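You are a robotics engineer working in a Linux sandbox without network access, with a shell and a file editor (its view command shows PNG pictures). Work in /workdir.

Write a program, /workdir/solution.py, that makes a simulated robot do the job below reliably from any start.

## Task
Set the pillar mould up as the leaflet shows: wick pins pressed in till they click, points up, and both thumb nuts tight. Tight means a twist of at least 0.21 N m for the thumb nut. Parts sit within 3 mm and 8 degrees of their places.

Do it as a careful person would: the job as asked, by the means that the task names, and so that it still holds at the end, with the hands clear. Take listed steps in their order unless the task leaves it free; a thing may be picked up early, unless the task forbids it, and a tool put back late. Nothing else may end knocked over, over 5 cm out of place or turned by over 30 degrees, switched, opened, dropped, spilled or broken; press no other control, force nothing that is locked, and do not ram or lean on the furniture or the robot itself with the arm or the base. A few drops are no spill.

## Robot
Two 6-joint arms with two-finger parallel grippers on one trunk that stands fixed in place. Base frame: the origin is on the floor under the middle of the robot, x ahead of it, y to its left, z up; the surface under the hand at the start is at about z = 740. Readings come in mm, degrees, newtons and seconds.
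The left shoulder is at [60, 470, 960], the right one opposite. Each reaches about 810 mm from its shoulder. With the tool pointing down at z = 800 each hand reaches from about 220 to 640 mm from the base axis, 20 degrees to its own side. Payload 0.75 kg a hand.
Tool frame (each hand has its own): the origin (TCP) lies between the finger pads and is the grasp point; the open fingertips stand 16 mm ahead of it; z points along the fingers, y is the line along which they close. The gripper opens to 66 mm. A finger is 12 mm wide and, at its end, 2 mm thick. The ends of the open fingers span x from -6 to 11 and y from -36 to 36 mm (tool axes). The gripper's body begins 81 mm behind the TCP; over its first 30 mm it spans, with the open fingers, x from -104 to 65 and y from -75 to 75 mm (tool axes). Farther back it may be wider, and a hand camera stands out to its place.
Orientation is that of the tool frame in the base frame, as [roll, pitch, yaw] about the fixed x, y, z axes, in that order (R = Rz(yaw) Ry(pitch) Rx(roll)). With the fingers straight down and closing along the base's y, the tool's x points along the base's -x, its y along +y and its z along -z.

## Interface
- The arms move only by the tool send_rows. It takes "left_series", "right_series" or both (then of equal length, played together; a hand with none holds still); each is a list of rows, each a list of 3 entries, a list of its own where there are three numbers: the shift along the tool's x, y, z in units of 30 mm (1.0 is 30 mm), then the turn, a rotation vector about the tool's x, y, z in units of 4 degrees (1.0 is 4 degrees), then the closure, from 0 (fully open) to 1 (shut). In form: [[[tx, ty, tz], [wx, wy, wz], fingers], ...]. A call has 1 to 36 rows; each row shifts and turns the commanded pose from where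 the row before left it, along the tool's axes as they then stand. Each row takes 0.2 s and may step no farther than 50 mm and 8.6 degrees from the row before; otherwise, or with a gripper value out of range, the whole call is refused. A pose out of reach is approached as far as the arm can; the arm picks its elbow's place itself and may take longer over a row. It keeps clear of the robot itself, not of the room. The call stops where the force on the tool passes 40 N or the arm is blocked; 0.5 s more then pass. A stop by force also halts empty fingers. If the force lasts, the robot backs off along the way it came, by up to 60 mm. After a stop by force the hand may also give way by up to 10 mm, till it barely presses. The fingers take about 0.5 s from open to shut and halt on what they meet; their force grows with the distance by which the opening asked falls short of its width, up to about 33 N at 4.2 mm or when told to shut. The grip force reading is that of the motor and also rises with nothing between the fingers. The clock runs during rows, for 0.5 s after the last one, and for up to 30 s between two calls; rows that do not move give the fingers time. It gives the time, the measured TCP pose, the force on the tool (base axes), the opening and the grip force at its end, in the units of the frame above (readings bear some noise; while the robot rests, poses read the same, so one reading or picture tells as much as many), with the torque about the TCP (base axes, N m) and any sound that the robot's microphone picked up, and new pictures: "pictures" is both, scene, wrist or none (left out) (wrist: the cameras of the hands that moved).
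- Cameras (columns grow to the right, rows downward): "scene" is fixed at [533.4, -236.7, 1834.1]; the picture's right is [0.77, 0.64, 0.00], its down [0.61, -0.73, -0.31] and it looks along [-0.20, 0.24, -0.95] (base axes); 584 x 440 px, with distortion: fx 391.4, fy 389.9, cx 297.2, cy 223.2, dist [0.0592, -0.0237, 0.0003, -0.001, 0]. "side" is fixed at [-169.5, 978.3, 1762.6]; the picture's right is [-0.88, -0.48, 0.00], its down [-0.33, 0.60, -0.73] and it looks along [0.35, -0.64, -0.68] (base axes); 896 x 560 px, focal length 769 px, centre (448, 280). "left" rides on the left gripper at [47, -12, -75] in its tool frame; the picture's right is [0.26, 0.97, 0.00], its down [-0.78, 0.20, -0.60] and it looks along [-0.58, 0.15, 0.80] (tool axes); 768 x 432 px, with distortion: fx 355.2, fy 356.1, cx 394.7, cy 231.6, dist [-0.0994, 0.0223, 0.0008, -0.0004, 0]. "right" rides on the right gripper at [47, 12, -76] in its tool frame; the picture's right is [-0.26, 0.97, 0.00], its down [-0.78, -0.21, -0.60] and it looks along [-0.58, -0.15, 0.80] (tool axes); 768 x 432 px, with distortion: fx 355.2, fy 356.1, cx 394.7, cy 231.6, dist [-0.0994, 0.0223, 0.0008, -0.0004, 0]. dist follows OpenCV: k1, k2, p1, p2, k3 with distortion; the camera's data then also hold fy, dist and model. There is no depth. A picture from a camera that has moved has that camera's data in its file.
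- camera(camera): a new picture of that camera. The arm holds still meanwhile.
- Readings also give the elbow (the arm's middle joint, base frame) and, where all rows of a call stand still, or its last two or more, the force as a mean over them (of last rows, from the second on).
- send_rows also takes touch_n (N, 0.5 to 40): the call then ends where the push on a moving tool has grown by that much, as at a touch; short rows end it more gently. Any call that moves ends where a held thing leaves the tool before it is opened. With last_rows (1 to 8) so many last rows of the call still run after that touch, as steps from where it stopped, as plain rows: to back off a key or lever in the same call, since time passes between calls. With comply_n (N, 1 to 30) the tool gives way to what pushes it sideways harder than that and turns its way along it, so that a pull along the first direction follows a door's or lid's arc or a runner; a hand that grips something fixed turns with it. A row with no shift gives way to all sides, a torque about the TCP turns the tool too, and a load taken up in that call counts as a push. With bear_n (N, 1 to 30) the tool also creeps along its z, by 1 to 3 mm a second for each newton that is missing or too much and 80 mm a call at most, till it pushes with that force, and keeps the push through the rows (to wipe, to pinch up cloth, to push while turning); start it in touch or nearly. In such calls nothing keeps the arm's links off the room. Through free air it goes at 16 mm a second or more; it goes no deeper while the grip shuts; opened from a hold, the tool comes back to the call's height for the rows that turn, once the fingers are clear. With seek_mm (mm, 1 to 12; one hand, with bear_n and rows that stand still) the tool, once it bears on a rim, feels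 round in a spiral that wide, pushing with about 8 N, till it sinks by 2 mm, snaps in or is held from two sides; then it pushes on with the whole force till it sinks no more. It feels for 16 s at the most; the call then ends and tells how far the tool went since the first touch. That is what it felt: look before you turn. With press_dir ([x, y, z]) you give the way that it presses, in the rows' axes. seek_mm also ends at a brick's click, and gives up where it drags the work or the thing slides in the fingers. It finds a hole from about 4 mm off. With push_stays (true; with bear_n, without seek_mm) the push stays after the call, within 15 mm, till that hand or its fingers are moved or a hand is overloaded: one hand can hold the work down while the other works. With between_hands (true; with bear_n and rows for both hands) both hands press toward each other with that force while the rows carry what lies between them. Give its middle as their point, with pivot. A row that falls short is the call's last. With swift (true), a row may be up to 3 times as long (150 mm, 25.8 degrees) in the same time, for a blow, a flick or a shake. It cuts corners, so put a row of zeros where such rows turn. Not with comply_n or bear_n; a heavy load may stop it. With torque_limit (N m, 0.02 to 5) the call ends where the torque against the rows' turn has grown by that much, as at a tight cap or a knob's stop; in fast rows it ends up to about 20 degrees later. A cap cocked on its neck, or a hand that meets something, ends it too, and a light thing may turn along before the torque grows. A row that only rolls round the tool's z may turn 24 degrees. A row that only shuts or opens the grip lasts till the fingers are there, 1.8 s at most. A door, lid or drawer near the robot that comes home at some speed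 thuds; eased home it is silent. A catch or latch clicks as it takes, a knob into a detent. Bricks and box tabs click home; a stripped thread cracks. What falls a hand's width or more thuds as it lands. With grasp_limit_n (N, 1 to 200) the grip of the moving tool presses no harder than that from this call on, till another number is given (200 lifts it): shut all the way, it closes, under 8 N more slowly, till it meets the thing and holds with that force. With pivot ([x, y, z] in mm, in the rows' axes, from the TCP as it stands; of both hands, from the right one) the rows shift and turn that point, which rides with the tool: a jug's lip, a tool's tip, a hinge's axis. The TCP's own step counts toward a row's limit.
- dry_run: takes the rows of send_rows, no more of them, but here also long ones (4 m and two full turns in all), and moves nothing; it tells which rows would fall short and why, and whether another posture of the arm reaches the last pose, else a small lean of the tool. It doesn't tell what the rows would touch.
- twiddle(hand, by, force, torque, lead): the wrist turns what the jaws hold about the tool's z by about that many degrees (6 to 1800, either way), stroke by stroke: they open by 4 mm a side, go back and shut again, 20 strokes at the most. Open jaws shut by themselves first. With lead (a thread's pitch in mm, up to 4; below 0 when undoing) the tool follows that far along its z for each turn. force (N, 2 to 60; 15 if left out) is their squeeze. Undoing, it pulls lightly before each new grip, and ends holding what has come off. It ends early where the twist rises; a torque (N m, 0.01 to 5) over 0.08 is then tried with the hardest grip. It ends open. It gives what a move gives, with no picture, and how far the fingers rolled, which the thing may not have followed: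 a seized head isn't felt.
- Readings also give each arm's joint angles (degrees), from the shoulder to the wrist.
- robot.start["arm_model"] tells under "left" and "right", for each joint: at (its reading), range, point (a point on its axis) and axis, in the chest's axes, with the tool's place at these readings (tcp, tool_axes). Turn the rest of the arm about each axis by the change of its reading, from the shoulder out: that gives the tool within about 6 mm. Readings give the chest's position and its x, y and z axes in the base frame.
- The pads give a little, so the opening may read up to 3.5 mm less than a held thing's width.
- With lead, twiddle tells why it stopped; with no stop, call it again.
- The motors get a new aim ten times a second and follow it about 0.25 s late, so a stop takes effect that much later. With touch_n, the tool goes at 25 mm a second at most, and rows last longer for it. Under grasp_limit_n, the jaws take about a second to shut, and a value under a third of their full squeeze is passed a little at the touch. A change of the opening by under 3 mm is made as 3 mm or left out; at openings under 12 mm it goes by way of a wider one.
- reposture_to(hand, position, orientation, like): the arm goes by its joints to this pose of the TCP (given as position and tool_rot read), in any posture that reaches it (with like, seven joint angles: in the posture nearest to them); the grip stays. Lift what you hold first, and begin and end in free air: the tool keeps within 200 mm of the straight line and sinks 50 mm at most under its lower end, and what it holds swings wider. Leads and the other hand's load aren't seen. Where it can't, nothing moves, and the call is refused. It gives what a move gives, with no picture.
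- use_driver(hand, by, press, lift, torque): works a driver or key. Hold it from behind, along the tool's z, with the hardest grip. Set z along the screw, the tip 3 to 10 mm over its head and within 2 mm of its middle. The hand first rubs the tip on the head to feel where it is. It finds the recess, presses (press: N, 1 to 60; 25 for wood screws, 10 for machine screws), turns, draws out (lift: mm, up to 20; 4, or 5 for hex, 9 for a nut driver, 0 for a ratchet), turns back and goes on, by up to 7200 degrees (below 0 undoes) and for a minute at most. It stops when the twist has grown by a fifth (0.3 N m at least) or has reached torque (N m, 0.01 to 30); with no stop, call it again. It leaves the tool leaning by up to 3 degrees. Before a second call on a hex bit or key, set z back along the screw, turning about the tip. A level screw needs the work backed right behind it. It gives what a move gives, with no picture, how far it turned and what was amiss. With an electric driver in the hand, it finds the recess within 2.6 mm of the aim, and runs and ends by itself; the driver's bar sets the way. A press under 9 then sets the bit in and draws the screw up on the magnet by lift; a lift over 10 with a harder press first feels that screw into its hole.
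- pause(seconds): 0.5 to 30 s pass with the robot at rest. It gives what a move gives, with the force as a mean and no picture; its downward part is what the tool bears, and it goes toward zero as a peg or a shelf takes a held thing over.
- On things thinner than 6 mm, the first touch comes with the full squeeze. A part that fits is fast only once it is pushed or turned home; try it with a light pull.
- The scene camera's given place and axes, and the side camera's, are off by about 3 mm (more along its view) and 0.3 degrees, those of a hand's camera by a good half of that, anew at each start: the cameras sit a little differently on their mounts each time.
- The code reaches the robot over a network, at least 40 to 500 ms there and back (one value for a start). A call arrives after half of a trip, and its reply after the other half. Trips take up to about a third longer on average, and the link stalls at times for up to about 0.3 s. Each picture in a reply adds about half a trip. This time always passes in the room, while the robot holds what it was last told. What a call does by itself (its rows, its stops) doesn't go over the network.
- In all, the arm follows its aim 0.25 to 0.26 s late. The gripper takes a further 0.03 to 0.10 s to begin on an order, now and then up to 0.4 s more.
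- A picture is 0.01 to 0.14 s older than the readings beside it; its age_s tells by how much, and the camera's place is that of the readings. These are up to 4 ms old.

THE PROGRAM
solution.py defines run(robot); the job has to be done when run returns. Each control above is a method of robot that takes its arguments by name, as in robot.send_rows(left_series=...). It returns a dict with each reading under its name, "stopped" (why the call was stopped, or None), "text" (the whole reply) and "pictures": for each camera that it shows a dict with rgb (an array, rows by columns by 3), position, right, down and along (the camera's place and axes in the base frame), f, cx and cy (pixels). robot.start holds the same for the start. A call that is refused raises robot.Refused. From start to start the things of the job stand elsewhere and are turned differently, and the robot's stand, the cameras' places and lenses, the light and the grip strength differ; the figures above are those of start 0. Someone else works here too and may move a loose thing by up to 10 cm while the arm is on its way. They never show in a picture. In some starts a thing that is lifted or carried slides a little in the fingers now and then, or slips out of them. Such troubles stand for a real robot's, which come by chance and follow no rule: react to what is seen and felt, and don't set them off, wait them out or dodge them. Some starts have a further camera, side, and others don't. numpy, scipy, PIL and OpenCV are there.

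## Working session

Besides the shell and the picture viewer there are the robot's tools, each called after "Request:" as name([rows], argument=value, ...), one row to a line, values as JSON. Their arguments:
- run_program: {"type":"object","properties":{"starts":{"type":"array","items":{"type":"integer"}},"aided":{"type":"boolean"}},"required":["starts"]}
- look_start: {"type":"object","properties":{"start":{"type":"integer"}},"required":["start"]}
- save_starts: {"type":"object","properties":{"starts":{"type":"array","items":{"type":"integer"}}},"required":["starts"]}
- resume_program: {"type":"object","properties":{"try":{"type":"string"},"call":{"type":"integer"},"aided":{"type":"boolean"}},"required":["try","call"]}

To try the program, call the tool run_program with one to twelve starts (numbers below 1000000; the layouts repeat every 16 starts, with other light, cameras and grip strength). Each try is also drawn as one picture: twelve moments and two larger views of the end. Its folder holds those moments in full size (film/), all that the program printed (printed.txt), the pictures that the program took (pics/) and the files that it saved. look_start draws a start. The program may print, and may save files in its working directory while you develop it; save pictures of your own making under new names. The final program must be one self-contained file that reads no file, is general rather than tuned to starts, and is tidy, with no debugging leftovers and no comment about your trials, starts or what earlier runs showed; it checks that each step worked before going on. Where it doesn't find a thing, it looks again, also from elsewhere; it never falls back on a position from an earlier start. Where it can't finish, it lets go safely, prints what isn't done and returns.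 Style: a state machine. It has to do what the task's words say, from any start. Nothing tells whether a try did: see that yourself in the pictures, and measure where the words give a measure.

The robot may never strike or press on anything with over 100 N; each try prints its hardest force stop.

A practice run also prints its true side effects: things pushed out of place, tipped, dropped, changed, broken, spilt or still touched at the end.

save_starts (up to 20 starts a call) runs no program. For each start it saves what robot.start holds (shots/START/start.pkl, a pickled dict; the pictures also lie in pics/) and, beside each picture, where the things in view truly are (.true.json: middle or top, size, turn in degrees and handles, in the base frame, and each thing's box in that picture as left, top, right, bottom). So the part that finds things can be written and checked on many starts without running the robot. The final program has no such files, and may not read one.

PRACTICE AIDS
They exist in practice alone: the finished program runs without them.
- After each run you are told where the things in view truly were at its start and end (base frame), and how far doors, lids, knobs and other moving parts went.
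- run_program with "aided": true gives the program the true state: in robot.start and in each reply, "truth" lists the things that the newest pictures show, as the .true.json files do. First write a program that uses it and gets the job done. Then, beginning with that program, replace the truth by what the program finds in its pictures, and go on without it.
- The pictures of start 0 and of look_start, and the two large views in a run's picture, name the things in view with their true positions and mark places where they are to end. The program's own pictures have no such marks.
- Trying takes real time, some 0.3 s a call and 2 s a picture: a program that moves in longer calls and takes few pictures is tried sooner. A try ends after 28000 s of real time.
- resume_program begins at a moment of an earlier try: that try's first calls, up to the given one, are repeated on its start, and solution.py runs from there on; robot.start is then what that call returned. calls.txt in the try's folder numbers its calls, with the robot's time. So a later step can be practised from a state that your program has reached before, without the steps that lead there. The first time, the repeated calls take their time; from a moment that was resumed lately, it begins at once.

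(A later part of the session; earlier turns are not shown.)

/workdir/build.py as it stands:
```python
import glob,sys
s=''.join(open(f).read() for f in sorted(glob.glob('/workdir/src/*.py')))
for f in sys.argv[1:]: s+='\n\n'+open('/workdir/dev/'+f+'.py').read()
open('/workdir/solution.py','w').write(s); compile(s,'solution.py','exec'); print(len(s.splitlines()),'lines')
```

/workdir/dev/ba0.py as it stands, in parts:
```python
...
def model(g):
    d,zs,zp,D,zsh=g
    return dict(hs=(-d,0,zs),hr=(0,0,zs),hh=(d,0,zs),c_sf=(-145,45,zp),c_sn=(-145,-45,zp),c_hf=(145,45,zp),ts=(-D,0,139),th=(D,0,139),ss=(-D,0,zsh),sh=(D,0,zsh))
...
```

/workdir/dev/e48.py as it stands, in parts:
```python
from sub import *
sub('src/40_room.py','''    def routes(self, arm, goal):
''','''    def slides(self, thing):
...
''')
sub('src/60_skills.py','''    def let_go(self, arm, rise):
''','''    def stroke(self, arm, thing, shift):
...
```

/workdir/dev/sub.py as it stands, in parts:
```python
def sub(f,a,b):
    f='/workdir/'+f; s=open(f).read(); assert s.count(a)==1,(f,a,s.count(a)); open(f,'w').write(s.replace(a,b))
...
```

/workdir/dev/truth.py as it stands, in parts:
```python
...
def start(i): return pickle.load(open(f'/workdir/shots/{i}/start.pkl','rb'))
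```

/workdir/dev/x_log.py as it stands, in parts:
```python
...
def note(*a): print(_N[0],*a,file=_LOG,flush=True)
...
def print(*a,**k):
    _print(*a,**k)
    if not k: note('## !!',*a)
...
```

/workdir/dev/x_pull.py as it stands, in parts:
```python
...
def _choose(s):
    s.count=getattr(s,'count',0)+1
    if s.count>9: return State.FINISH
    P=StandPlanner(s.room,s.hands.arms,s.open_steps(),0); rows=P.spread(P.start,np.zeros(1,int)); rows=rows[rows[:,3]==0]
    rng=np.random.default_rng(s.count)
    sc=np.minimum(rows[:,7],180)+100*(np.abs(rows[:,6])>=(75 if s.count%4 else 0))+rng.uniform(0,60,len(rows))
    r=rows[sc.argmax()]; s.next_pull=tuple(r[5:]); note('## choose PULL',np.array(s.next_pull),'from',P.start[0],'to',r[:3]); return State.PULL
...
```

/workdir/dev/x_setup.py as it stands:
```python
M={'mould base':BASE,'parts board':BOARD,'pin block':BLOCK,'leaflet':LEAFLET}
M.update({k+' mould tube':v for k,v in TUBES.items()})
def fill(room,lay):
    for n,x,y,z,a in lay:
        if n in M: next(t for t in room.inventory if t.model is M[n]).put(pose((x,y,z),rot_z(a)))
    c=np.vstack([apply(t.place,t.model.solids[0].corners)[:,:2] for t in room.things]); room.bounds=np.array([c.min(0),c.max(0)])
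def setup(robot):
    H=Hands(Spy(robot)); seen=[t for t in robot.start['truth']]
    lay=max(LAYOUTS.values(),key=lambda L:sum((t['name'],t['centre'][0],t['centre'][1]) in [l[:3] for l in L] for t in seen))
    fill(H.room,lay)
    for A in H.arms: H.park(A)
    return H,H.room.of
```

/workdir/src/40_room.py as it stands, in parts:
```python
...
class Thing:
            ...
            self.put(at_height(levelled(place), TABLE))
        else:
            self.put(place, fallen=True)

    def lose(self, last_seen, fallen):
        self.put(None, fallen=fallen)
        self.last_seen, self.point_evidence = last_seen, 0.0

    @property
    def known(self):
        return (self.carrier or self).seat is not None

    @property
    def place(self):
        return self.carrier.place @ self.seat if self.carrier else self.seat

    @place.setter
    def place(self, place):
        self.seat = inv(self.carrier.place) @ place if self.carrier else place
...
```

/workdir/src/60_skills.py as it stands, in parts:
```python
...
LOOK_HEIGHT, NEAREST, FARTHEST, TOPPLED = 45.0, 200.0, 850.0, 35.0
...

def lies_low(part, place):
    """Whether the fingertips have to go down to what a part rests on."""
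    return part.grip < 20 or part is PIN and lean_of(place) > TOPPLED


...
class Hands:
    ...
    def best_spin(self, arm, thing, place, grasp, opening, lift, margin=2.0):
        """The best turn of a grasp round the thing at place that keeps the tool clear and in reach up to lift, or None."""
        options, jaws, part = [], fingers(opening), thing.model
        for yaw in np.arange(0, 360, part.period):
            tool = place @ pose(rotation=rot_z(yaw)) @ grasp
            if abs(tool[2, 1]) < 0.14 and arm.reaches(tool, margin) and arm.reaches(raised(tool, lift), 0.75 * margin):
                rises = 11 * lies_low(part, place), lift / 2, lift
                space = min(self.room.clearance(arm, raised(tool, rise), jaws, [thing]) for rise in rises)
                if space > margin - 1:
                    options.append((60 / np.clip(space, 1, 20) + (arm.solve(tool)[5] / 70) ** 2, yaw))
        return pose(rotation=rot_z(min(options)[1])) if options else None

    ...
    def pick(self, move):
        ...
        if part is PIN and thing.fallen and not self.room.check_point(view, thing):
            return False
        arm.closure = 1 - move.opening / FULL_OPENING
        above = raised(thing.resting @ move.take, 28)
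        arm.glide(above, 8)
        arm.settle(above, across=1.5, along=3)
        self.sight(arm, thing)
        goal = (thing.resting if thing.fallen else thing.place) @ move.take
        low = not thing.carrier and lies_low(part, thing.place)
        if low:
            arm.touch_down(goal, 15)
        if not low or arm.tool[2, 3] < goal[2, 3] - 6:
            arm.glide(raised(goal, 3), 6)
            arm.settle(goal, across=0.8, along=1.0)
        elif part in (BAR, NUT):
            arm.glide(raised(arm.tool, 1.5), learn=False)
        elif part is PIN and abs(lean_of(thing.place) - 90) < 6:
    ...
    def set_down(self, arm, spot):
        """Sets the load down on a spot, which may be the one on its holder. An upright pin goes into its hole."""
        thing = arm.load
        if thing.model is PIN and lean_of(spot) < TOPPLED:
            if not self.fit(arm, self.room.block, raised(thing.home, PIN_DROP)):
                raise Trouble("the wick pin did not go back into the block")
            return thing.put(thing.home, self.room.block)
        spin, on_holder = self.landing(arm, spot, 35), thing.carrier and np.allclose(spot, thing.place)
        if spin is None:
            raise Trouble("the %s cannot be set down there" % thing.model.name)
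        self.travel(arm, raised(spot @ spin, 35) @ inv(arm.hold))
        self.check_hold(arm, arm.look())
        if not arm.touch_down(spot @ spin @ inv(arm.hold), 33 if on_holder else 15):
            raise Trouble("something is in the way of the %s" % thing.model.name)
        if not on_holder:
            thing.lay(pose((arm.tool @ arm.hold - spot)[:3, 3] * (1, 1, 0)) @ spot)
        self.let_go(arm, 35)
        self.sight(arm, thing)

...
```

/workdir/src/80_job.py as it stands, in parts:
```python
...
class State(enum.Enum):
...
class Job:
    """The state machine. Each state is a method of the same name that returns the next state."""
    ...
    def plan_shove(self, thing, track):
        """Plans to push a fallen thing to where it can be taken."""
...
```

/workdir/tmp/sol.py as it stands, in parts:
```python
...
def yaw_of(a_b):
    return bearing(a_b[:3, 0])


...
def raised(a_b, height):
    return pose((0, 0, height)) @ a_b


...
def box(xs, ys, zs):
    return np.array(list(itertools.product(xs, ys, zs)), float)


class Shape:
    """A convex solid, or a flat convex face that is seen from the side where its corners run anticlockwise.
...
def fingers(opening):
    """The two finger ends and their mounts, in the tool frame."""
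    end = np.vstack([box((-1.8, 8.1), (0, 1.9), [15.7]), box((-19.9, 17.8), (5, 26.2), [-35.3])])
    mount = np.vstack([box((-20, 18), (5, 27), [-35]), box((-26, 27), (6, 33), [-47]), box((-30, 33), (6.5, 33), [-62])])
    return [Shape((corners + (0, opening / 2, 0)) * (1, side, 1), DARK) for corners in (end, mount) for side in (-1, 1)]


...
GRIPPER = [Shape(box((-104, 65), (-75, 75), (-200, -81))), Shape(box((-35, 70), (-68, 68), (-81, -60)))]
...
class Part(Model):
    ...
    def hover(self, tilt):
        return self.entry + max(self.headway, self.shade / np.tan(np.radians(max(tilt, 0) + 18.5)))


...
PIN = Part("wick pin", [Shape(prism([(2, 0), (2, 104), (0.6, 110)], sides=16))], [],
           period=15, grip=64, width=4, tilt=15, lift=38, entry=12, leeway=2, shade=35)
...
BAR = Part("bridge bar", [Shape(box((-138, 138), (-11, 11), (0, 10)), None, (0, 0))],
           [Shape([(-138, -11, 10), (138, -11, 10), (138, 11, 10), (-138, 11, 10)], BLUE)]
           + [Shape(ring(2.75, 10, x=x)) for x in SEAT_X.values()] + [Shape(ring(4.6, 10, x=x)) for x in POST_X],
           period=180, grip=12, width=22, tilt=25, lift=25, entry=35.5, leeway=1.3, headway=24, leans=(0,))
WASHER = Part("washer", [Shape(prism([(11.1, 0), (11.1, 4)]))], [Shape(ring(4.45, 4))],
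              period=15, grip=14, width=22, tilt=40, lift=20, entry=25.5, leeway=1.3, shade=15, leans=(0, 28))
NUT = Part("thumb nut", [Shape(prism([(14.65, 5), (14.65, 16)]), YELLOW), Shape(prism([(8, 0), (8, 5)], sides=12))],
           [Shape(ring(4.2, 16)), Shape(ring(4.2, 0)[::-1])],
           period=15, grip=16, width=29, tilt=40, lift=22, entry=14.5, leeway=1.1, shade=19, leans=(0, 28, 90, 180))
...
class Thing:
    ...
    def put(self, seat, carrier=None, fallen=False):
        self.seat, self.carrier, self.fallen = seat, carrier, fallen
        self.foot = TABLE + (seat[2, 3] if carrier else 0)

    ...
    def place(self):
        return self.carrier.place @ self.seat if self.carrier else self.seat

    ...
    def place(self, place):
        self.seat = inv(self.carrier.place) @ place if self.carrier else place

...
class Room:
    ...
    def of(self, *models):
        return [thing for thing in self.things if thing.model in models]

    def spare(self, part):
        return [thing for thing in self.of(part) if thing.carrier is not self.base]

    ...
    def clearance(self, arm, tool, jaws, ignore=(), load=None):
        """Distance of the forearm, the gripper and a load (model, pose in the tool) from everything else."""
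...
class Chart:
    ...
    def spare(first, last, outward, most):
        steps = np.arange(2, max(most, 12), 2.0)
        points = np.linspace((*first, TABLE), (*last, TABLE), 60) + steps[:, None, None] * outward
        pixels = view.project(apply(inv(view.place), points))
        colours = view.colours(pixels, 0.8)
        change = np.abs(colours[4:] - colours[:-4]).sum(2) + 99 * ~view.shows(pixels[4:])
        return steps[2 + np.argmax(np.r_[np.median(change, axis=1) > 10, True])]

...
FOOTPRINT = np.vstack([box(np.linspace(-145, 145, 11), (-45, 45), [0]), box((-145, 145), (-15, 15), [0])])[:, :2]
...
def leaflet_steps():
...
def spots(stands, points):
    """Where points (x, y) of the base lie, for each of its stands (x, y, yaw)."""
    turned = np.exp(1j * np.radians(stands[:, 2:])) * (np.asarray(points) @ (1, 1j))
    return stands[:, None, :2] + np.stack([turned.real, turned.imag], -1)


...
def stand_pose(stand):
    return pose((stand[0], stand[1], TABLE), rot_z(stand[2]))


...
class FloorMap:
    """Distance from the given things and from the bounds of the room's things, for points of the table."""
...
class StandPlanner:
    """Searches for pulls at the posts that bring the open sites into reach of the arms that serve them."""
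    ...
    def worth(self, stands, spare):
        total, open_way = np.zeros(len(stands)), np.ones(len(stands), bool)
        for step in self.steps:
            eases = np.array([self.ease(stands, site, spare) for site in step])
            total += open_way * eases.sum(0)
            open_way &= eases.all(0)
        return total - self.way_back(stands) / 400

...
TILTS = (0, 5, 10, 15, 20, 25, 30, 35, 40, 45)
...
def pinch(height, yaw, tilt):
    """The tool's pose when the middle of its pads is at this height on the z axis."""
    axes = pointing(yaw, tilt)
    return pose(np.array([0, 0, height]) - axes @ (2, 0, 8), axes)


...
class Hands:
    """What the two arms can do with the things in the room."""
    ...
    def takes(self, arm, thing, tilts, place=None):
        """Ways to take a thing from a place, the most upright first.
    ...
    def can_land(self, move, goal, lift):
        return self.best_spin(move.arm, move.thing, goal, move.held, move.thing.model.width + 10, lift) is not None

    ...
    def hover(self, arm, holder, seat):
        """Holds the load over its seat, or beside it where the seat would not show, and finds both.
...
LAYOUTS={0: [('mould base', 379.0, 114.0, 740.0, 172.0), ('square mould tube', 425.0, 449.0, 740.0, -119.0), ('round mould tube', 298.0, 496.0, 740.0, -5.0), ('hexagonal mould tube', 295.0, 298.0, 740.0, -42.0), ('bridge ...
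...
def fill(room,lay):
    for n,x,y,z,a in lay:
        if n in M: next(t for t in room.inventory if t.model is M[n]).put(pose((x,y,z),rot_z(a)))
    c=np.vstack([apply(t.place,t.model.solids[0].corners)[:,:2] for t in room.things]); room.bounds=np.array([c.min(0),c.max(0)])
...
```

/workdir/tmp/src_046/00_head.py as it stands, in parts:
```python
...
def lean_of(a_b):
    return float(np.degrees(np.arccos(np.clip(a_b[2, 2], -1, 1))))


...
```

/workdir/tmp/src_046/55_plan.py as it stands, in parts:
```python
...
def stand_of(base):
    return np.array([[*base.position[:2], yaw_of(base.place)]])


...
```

```bash
cd /workdir/dev && cat ../src/55_plan.py | sed -n 1,200p
```

```text
# ---------------------------------------------------------------- where the base has to stand

TRAIL = 250.0
RELAY_EASE = {PIN: 0.0, **{tube: 0.4 for tube in TUBES.values()}}
FOOTPRINT = np.vstack([box(np.linspace(-145, 145, 11), (-45, 45), [0]), box((-145, 145), (-15, 15), [0])])[:, :2]


class Site:
    """A place on the base that takes a part or, with no part given, where a nut is to be tightened."""

    def __init__(self, part, x, z):
        self.part, self.seat, self.done = part, pose((x, 0, z)), False


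def leaflet_steps():
    return [[Site(PIN, x, PLATE_TOP) for x in SEAT_X.values()],
            [Site(TUBES[kind], x, PLATE_TOP) for kind, x in SEAT_X.items()],
            [Site(BAR, 0, SHOULDER)],
            [Site(WASHER, x, SHOULDER + BAR.height) for x in POST_X],
            [Site(NUT, x, NUT_START) for x in POST_X],
            [Site(None, x, NUT_START) for x in POST_X]]


def spots(stands, points):
    """Where points (x, y) of the base lie, for each of its stands (x, y, yaw)."""
    turned = np.exp(1j * np.radians(stands[:, 2:])) * (np.asarray(points) @ (1, 1j))
    return stands[:, None, :2] + np.stack([turned.real, turned.imag], -1)


def stand_of(base):
    return np.array([[*base.position[:2], yaw_of(base.place)]])


def stand_pose(stand):
    return pose((stand[0], stand[1], TABLE), rot_z(stand[2]))


def within_reach(arm, points, height, tilt=0.0, askew=0.0, spare=0.0):
    """Which points (x, y) the tool gets to, when it leans by tilt along a line askew to the arm."""
    distance, back = np.linalg.norm(points - arm.shoulder[:2], axis=-1), HAND * np.sin(np.radians(tilt))
    rise = height + HAND * np.cos(np.radians(tilt)) - arm.shoulder[2]
    in_line = np.abs(np.cos(np.radians(askew)))
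    return distance ** 2 + back ** 2 - 2 * distance * back * in_line + rise ** 2 < (ARM_SPAN - spare) ** 2


class FloorMap:
    """Distance from the given things and from the bounds of the room's things, for points of the table."""

    def __init__(self, room, things):
        self.space = np.minimum(MAP_POINTS[..., :2] - room.bounds[0], room.bounds[1] - MAP_POINTS[..., :2]).min(2) + 10
        for thing in things:
            corners = apply(thing.resting, thing.model.solids[0].corners) * (1, 1, 0)
            self.space = np.minimum(self.space, Shape(np.vstack([corners, corners + 2 * TABLE * Z_AXIS])).distance(MAP_POINTS))

    def __call__(self, points):
        index = np.clip(((points - MAP_CORNER) / MAP_CELL + 0.5).astype(int), 0, np.array(MAP_SIZE) - 1)
        return self.space[index[..., 0], index[..., 1]]


def beside_base(stands, points):
    """Distance from the base's plate, of a point for each stand or of many points for one stand."""
    local = ((points[..., :2] - stands[:, :2]) @ (1, 1j)) * np.exp(-1j * np.radians(stands[:, 2]))
    return np.hypot(np.maximum(np.abs(local.real) - 145, 0), np.maximum(np.abs(local.imag) - 45, 0))


def pulled(stands, post, direction, length):
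    """Stands after a straight pull at a post, in a direction from its outward axis. The base trails behind."""
    outward = stands[:, 2] + 90 - 90 * np.sign(post)
    rest = 2 * np.degrees(np.arctan(np.tan(np.radians(direction) / 2) * np.exp(-length / TRAIL)))
    first, along, last = (np.exp(1j * np.radians(outward + angle)) for angle in (0, direction, direction - rest))
    shift = np.abs(post) * (first - last) + length * along
    return stands + np.c_[shift.real, shift.imag, np.broadcast_to(direction - rest, len(stands))]


class StandPlanner:
    """Searches for pulls at the posts that bring the open sites into reach of the arms that serve them.

    After a dead end it asks for more spare reach and for room round fallen parts, and every other time
    it does not count on handing parts over.
    """

    def __init__(self, room, arms, steps, dead_ends):
        self.room, self.arms, self.steps = room, arms, steps
        self.spare, self.relays = 10 * (dead_ends % 5), dead_ends % 2 == 0
        self.start = stand_of(room.base)
        self.floor = FloorMap(room, room.of(BLOCK, BOARD, LEAFLET))
        self.loose = [thing for thing in room.things if isinstance(thing.model, Part) and not thing.carrier]
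        self.shunned = [thing for thing in self.loose
                        if dead_ends and thing.fallen and beside_base(self.start, thing.middle)[0] > 0]

    def ease(self, stands, site, spare=0.0):
        """How well a site can be served at each stand: 0 if not at all, 1 with an upright tool."""
        part = site.part or NUT
        points = spots(stands, [site.seat[:2, 3]])[:, 0]
        height = TABLE + site.seat[2, 3] + part.grip
        sources = np.array([thing.position[:2] for thing in self.room.spare(part)]).reshape(-1, 2)
        ease = np.zeros(len(stands))
        for arm in self.arms:
            handy = not site.part or np.all((sources[:, 1] * arm.mirror < 0) | within_reach(arm, sources, TABLE + 120))
            away = points - arm.shoulder[:2]
            askew = np.degrees(np.arctan2(away[:, 1], away[:, 0])) - stands[:, 2] if part is BAR else 0
            for tilt in np.arange(0, part.tilt + 1 if site.part else 1, 5):
                worth = (1 - tilt / 100) * (1 if handy else self.relays * RELAY_EASE.get(part, 0.1))
                ease = np.maximum(ease, worth * within_reach(arm, points, height + part.hover(tilt), tilt, askew, spare))
        return ease

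    def worth(self, stands, spare):
        total, open_way = np.zeros(len(stands)), np.ones(len(stands), bool)
        for thing in self.shunned:
            open_way &= beside_base(stands, thing.middle) > 70
        for step in self.steps:
            eases = np.array([self.ease(stands, site, spare) for site in step])
            total += open_way * eases.sum(0)
            open_way &= eases.all(0)
        return np.where(total > 0, total, -5) - self.way_back(stands) / 400

    def way_back(self, stands):
        """How far the base will have to be pulled later, for the arm at the parts board to reach both posts."""
        arm = min(self.arms, key=lambda arm: norm(arm.shoulder - self.room.board.position))
        far = np.linalg.norm(spots(stands, [(x, 0) for x in POST_X]) - arm.shoulder[:2], axis=2).max(1)
        return np.maximum(far - ARM_SPAN, 0) * (self.steps[-1][0].part is not None)

    def headroom(self, stands, post):
        """Distance of a post from the leaflet, at the height of the gripper's body."""
        points = np.c_[spots(stands, [(post, 0)])[:, 0], np.full(len(stands), TABLE + 170)]
        return LEAFLET.solids[0].distance(apply(inv(self.room.leaflet.place), points))

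    def graspable(self, stands, post):
        points = spots(stands, [(post, 0)])[:, 0]
        reached = np.array([within_reach(arm, points, TABLE + POST_TOP + 35, 35) for arm in self.arms])
        return (reached & (self.headroom(stands, post) > 70)).T

    def grazed(self, stands):
        """A bit for each loose thing that is in the base's way."""
        bits = np.zeros(len(stands), int)
        for number, thing in enumerate(self.loose):
            radius = np.linalg.norm((apply(thing.place, thing.model.cloud) - thing.middle)[:, :2], axis=1).max()
            berth = min(radius + 18, beside_base(self.start, thing.middle)[0] - 3)
            bits |= (beside_base(stands, thing.middle) < berth) << number
        return bits

    def flagged(self, bits):
        return [thing for number, thing in enumerate(self.loose) if bits >> number & 1]

    def spread(self, stands, grazed):
        """Every stand after one more pull, as rows of x, y, yaw, grazed things, parent, post, direction, length."""
        margin, found = min(15, self.floor(spots(self.start, FOOTPRINT)).min() - 4), [np.zeros((0, 8))]
        for post in POST_X:
            parents, directions = (grid.ravel() for grid in np.meshgrid(np.arange(len(stands)), np.arange(-120, 121, 15)))
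            hands, bits = self.graspable(stands, post)[parents], grazed[parents]
            for length in range(15, 250, 15):
                alive = hands.any(1)
                parents, directions, hands, bits = parents[alive], directions[alive], hands[alive], bits[alive]
                after = pulled(stands[parents], post, directions, length)
                hands &= self.graspable(after, post) & (self.floor(spots(after, FOOTPRINT)).min(1) > margin)[:, None]
                bits |= self.grazed(after)
                rows = np.c_[after, bits, parents, np.full(len(bits), post), directions, np.full(len(bits), length)]
                found.append(rows[hands.any(1)])
        return np.vstack(found)

    def search(self, depth=4, beam=2500):
        """The best pulls (post, direction, length), and the loose things that stand in their way."""
        stands, grazed, costs, plans = self.start, np.zeros(1, int), np.zeros(1), [[]]
        best, limit = (self.worth(stands, self.spare)[0], [], 0), sum(len(step) for step in self.steps)
        tolls = np.array([sum(9 if thing in self.shunned else 0.4 for thing in self.flagged(bits))
                          for bits in range(1 << len(self.loose))])
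        for _ in range(depth):
            rows = self.spread(stands, grazed) if limit - costs.min() - 0.3 > best[0] else []
            if not len(rows):
                break
            cost = costs[rows[:, 4].astype(int)] + 0.3 + rows[:, 7] / 2000 + 0.1 * (rows[:, 6] / 120) ** 4
            cost += 0.1 * np.clip(1 - self.floor(spots(rows[:, :3], FOOTPRINT)).min(1) / 35, 0, 1)
            burden = cost + tolls[rows[:, 3].astype(int)]
            score = (self.worth(rows[:, :3], self.spare + 4) + self.worth(rows[:, :3], self.spare + 14)) / 2 - burden
            order = np.argsort(-score)
            cells = np.c_[rows[order, :2] // 15, rows[order, 2] % 360 // 8] @ (1, 200, 40000)
            keep = order[np.sort(np.unique(cells, return_index=True)[1])]
            keep = np.r_[keep[:beam // 2], keep[beam // 2::2 * len(keep) // beam + 1]]
            plans = [plans[int(row[4])] + [tuple(row[5:])] for row in rows[keep]]
            stands, grazed, costs = rows[keep, :3], rows[keep, 3].astype(int), cost[keep]
            if score[keep[0]] > best[0]:
                best = (score[keep[0]], plans[0], grazed[0])
        return best[1], self.flagged(best[2])

    def track(self, pulls):
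        """The stands that the base passes through."""
        stands = self.start
        for post, direction, length in pulls:
            lengths = np.linspace(0, length, 12)[1:]
            stands = np.vstack([stands] + [pulled(stands[-1:], post, direction, part) for part in lengths])
        return stands
```

```bash
cd /workdir/dev && cat > tk.py <<'E'
from lib import *
import sol; from lib import _R
NEW=list(GRIPPER); OLD=[Shape(box((-104, 65), (-75, 75), (-200, -81))), Shape(box((-35, 70), (-68, 68), (-81, -60)))]
rng=np.random.default_rng(int(sys.argv[1]))
def first(H,t,site):
    for tilt in TILTS:
        for m in H.takes(H.right,t,[tilt]*(tilt<=t.model.tilt+15)):
            if H.can_land(m,H.room.base.place@site.seat,t.model.hover(tilt)): return tilt
    return -1
for k in range(17):
    res=[]; stand=None
    for G in (OLD,NEW):
        GRIPPER[:]=G; H=Hands(_R); R=H.room; fill(R,LAYOUTS[k%16 if k<16 else 8]); steps=leaflet_steps()
        for t,s in zip(R.of(PIN)+R.inventory[4:7],steps[0]+steps[1]): t.put(s.seat,R.base)
        if stand is None:
            F=FloorMap(R,[R.board]); R.bounds=np.array([[0,-900],[900,900]]); F=FloorMap(R,[R.board]); S=np.c_[rng.uniform(290,480,20000),rng.uniform(-300,50,20000),rng.uniform(50,130,20000)]
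            g=F(spots(S,FOOTPRINT)).min(1); P=StandPlanner(R,H.arms,steps[2:],0); S=S[(g>8)&(g<20)]; w=P.worth(S,5); stand=S[rng.choice(np.argsort(-w)[:100])] if k<16 else np.array([344,-154,-95.])
        R.base.put(stand_pose(stand)); r=[]
        for st in steps[2:5]:
            for s in st:
                o=[(first(H,t,s),t) for t in R.spare(s.part)]; o.sort(key=lambda x:x[0]%100); r.append(o[0][0]); o[0][1].put(s.seat,R.base)
        res.append(r)
    print(k,stand.round(),res,'' if res[0]==res[1] else '<<<',flush=True)
E
python3 tk.py 1 > ../tmp/tk1 & python3 tk.py 2 > ../tmp/tk2; wait; cat ../tmp/tk1 ../tmp/tk2
```

```text
0 [291. -72.  74.] [[0, 0, 5, 0, 10], [0, 0, 5, 0, 10]] 
1 [ 437. -269.   68.] [[0, 0, 0, 0, 0], [0, 0, 0, 0, 0]] 
2 [ 325. -217.   73.] [[0, 0, 0, 0, 0], [0, 0, 0, 0, 0]] 
3 [ 299. -158.   79.] [[0, 0, 0, 0, 0], [0, 0, 0, 0, 0]] 
4 [ 336. -228.   90.] [[0, 0, 0, 0, 0], [0, 0, 0, 0, 0]] 
5 [ 326. -278.  120.] [[0, 0, 0, 0, 0], [0, 0, 0, 0, 0]] 
6 [ 436. -241.   90.] [[0, 0, 0, 0, 0], [0, 0, 0, 0, 0]] 
7 [ 459. -238.   99.] [[0, 0, 0, 0, 0], [0, 0, 0, 0, 0]] 
8 [ 296. -246.   95.] [[0, 0, 0, 0, 0], [0, 0, 0, 0, 0]] 
9 [293.  20. 118.] [[0, 0, 20, 0, 20], [0, 0, 20, 0, 20]] 
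10 [ 340. -199.   56.] [[0, 0, 0, 0, 0], [0, 0, 0, 0, 0]] 
11 [ 309. -151.   60.] [[0, 0, 0, 0, 0], [0, 0, 0, 0, 0]] 
12 [ 400. -287.   84.] [[0, 0, 0, 0, 0], [0, 0, 0, 0, 0]] 
13 [ 303. -114.  121.] [[0, 0, 0, 0, 0], [0, 0, 0, 0, 0]] 
14 [ 349. -144.  100.] [[0, 0, 0, 0, 0], [0, 0, 0, 0, 0]] 
15 [ 334. -281.   74.] [[0, 0, 0, 0, 0], [0, 0, 0, 0, 0]] 
16 [ 344. -154.  -95.] [[0, 0, 0, 0, 0], [0, 0, 0, 0, 0]] 
0 [298. -34.  79.] [[0, 0, 15, 0, 15], [0, 0, 15, 0, 15]] 
1 [ 373. -298.   87.] [[0, 0, 0, 0, 0], [0, 0, 0, 0, 0]] 
2 [ 303. -285.   75.] [[0, 0, 0, 0, 0], [0, 0, 0, 0, 0]] 
3 [ 290. -227.   78.] [[0, 0, 0, 0, 0], [0, 0, 0, 0, 0]] 
4 [ 291. -102.  125.] [[0, 0, 0, 0, 0], [0, 0, 0, 0, 0]] 
5 [ 317. -188.  103.] [[0, 0, 0, 0, 0], [0, 0, 0, 0, 0]] 
6 [ 376. -250.  124.] [[0, 0, 0, 0, 0], [0, 0, 0, 0, 0]] 
7 [ 313. -164.  110.] [[0, 0, 0, 0, 0], [0, 0, 0, 0, 0]] 
8 [ 321. -223.   79.] [[0, 0, 0, 0, 0], [0, 0, 0, 0, 0]] 
9 [308.   2. 107.] [[0, 0, 20, 0, 20], [0, 0, 20, 0, 20]] 
10 [ 319. -244.   66.] [[0, 0, 0, 0, 0], [0, 0, 0, 0, 0]] 
11 [ 293. -162.   68.] [[0, 0, 0, 0, 0], [0, 0, 0, 0, 0]] 
12 [ 377. -175.  112.] [[0, 0, 10, 0, 0], [0, 0, 15, 0, 0]] <<<
13 [ 349. -219.   70.] [[0, 0, 0, 0, 0], [0, 0, 0, 0, 0]] 
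14 [ 354. -265.   91.] [[0, 0, 0, 0, 0], [0, 0, 0, 0, 0]] 
15 [ 349. -285.   84.] [[0, 0, 0, 0, 0], [0, 0, 0, 0, 0]] 
16 [ 344. -154.  -95.] [[0, 0, 0, 0, 0], [0, 0, 0, 0, 0]] 
```

```bash
cd /workdir/dev && cat > tk2.py <<'E'
from lib import *
import sol; from lib import _R
NEW=list(GRIPPER); OLD=[Shape(box((-104, 65), (-75, 75), (-200, -81))), Shape(box((-35, 70), (-68, 68), (-81, -60)))]
for G in (OLD,NEW):
    GRIPPER[:]=G; H=Hands(_R); R=H.room; fill(R,LAYOUTS[8]); steps=leaflet_steps()
    for t,s in zip(R.of(PIN)+R.inventory[4:7]+R.of(BAR,WASHER),sum(steps[:4],[])): t.put(s.seat,R.base)
    R.base.put(stand_pose([344,-154,-95.5])); R.board.put(stand_pose([463,-251,-97])); t=R.of(NUT)[0]; print(t.position)
    print([(round(yaw_of(tl)),round(R.clearance(H.right,raised(tl,11),fingers(51),[t])),round(R.clearance(H.right,tl,[],[t]))) for y in range(0,360,15) for tl in [t.place@pinch(6,y,0)]])
    print([round(yaw_of(t.place@m.take)) for m in H.takes(H.right,t,[0])])
E
python3 tk2.py
```

```text
[ 420.01 -272.92  762.  ]
[(83, 4, -7), (98, -4, -7), (113, -6, -8), (128, -8, -8), (143, -10, -8), (158, -3, -3), (173, 4, -7), (-172, -4, -7), (-157, -6, -8), (-142, -8, -8), (-127, -10, -9), (-112, -3, -3), (-97, 4, -6), (-82, 0, -3), (-67, -1, -11), (-52, -8, -11), (-37, -11, -22), (-22, -11, -22), (-7, -11, -21), (8, -11, -21), (23, -11, -22), (38, -11, -22), (53, -10, -10), (68, 0, 0)]
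[173]
[ 420.01 -272.92  762.  ]
[(83, 3, -7), (98, -5, -7), (113, -6, -8), (128, -13, -13), (143, -6, -8), (158, -3, -3), (173, 4, -7), (-172, -4, -7), (-157, -6, -7), (-142, -6, -7), (-127, -14, -14), (-112, -3, -8), (-97, 3, -6), (-82, -5, -6), (-67, -7, -18), (-52, -13, -18), (-37, -18, -28), (-22, -18, -29), (-7, -18, -27), (8, -18, -27), (23, -18, -29), (38, -18, -29), (53, -15, -15), (68, -3, -8)]
[173]
```

```bash
cd /workdir/dev && cat > e50.py <<'E'
from sub import *
sub('src/60_skills.py','''def lies_low(part, place):
    """Whether the fingertips have to go down to what a part rests on."""
    return part.grip < 20 or part is PIN and lean_of(place) > TOPPLED
''','''def lies_low(thing, place):
    """Whether the fingertips have to go down to what a thing rests on at a place."""
    return not thing.rides_at(place) and (thing.model.grip < 20 or thing.model is PIN and lean_of(place) > TOPPLED)
''')
sub('src/60_skills.py','11 * lies_low(part, place)','11 * lies_low(thing, place)')
sub('src/60_skills.py','low = not thing.carrier and lies_low(part, thing.place)','low = lies_low(thing, thing.place)')
sub('src/60_skills.py','thing.carrier and np.allclose(spot, thing.place)','thing.rides_at(spot)')
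sub('src/40_room.py','''    @property
    def known(self):
''','''    def rides_at(self, place):
        return self.carrier is not None and np.allclose(place[:3, 3], self.position)

    @property
    def known(self):
''')
E
python3 e50.py; grep -n "def levelled" -A3 ../src/00_head.py; python3 tk.py 1 > ../tmp/tk1 & python3 tk.py 2 > ../tmp/tk2; wait; cat ../tmp/tk1 ../tmp/tk2
```

```text
93:def levelled(a_b):
94-    return pose(a_b[:3, 3], rot_z(yaw_of(a_b)))
95-
96-
0 [291. -72.  74.] [[0, 0, 5, 0, 10], [0, 0, 5, 0, 10]] 
1 [ 437. -269.   68.] [[0, 0, 0, 0, 0], [0, 0, 0, 0, 0]] 
2 [ 325. -217.   73.] [[0, 0, 10, 0, 0], [0, 0, 15, 0, 0]] <<<
3 [ 299. -158.   79.] [[0, 0, 0, 0, 0], [0, 0, 0, 0, 0]] 
4 [ 336. -228.   90.] [[0, 0, 0, 0, 0], [0, 0, 0, 0, 0]] 
5 [ 326. -278.  120.] [[0, 0, 0, 0, 0], [0, 0, 0, 0, 0]] 
6 [ 436. -241.   90.] [[0, 0, 0, 0, 0], [0, 0, 0, 0, 0]] 
7 [ 459. -238.   99.] [[0, 0, 0, 0, 0], [0, 0, 0, 0, 0]] 
8 [ 296. -246.   95.] [[0, 0, 0, 0, 0], [0, 0, 0, 0, 0]] 
9 [293.  20. 118.] [[0, 0, 20, 0, 20], [0, 0, 20, 0, 20]] 
10 [ 340. -199.   56.] [[0, 0, 0, 0, 0], [0, 0, 10, 0, 0]] <<<
11 [ 309. -151.   60.] [[0, 0, 0, 0, 0], [0, 0, 0, 0, 0]] 
12 [ 400. -287.   84.] [[0, 0, 0, 0, 0], [0, 0, 0, 0, 0]] 
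13 [ 303. -114.  121.] [[0, 0, 0, 0, 0], [0, 0, 0, 0, 0]] 
14 [ 349. -144.  100.] [[0, 0, 0, 0, 0], [0, 0, 0, 0, 0]] 
15 [ 334. -281.   74.] [[0, 0, 0, 0, 0], [0, 0, 0, 0, 0]] 
16 [ 344. -154.  -95.] [[0, 10, 10, 0, 15], [0, 15, 15, 0, 20]] <<<
0 [298. -34.  79.] [[0, 0, 15, 0, 15], [0, 0, 15, 0, 15]] 
1 [ 373. -298.   87.] [[0, 0, 0, 0, 0], [0, 0, 0, 0, 0]] 
2 [ 303. -285.   75.] [[0, 0, 0, 0, 0], [0, 0, 0, 0, 0]] 
3 [ 290. -227.   78.] [[0, 0, 0, 0, 0], [0, 0, 0, 0, 0]] 
4 [ 291. -102.  125.] [[0, 0, 0, 0, 0], [0, 0, 0, 0, 0]] 
5 [ 317. -188.  103.] [[0, 0, 0, 0, 0], [0, 0, 0, 0, 0]] 
6 [ 376. -250.  124.] [[0, 0, 0, 0, 0], [0, 0, 0, 0, 0]] 
7 [ 313. -164.  110.] [[0, 0, 0, 0, 0], [0, 0, 0, 0, 0]] 
8 [ 321. -223.   79.] [[0, 0, 0, 0, 0], [0, 0, 0, 0, 0]] 
9 [308.   2. 107.] [[0, 0, 20, 0, 20], [0, 0, 25, 0, 20]] <<<
10 [ 319. -244.   66.] [[0, 0, 0, 0, 0], [0, 0, 0, 0, 0]] 
11 [ 293. -162.   68.] [[0, 0, 0, 0, 0], [0, 0, 0, 0, 0]] 
12 [ 377. -175.  112.] [[0, 0, 15, 0, 0], [0, 0, 20, 0, 0]] <<<
13 [ 349. -219.   70.] [[0, 0, 0, 0, 0], [0, 0, 0, 0, 0]] 
14 [ 354. -265.   91.] [[0, 0, 0, 0, 0], [0, 0, 0, 0, 0]] 
15 [ 349. -285.   84.] [[0, 0, 0, 0, 10], [0, 0, 0, 0, 15]] <<<
16 [ 344. -154.  -95.] [[0, 10, 10, 0, 15], [0, 15, 15, 0, 20]] <<<
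```

```bash
cd /workdir && cat > dev/x_w6.py <<'E'
_run=run; _SHV=[]; _choose=Job.choose
def _choose_shove(s):
    for t in s.room.things:
        if t.fallen and t not in _SHV and not any(a.load for a in s.hands.arms):
            _SHV.append(t)
            if _DROP['rng'].uniform()<SHOVES and s.plan_shove(t,stand_of(s.base)): s.move=None; note('## forced shove'); s.troubles-=1; return State.SHOVE
    return _choose(s)
Job.choose=_choose_shove
def run(robot):
    global WHICH,CHANCE,SHOVES
    SHOVES=0.4
    WHICH,CHANCE=[('pin|tube',0.45),('washer|nut',0.7),('bar|nut',0.8)][int(abs(robot.start['pictures']['scene']['position'][0])*10+0.5)%3]
    _run(robot)
E
python3 build.py x_log x_slip x_w6; cat dev/s.sh
```

```text
2347 lines
#!/bin/bash
# s.sh RUN : one-paragraph summary of each run folder matching RUN
for d in $(ls -d /workdir/runs/$1*); do echo -n "$(basename $d): "; grep "##" $d/log.txt | python3 -c "
import sys,re
o=[]
for l in sys.stdin:
    n,_,k,*r=l.split(); r=' '.join(r)
    if k=='probe':
        m=r.replace('wick ','').replace('bridge ','').replace('thumb ','')[:3]+(lambda t:t if int(t)>4 else '')(re.search(r'tilt (\d+)',r)[1])
        if o and o[-1][-1]=='.': o[-1]+='.'
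        else: o.append(n+':'+m+'.')
    elif k=='fit': o[-1]=o[-1][:-1].replace('.','-')+('' if 'True' in r else ' NOFIT@'+n)
    elif k=='pull': o.append(n+':P')
    elif k=='tighten': o.append(n+':T'+r.split()[-1]*(len(r.split())>1))
    elif k=='wring': o.append(r)
    elif k=='hunt': o.append(n+':HUNT'+(re.findall(r'lean (\d+)',r)+['?'])[0])
    elif k=='point': o.append('pt'+r[0])
    elif k=='set_down': o.append(n+':down')
    elif k=='!!': o.append('['+n+' '+r[:60].replace(' is not where it was','?')+']')
print(*o)"; done
```

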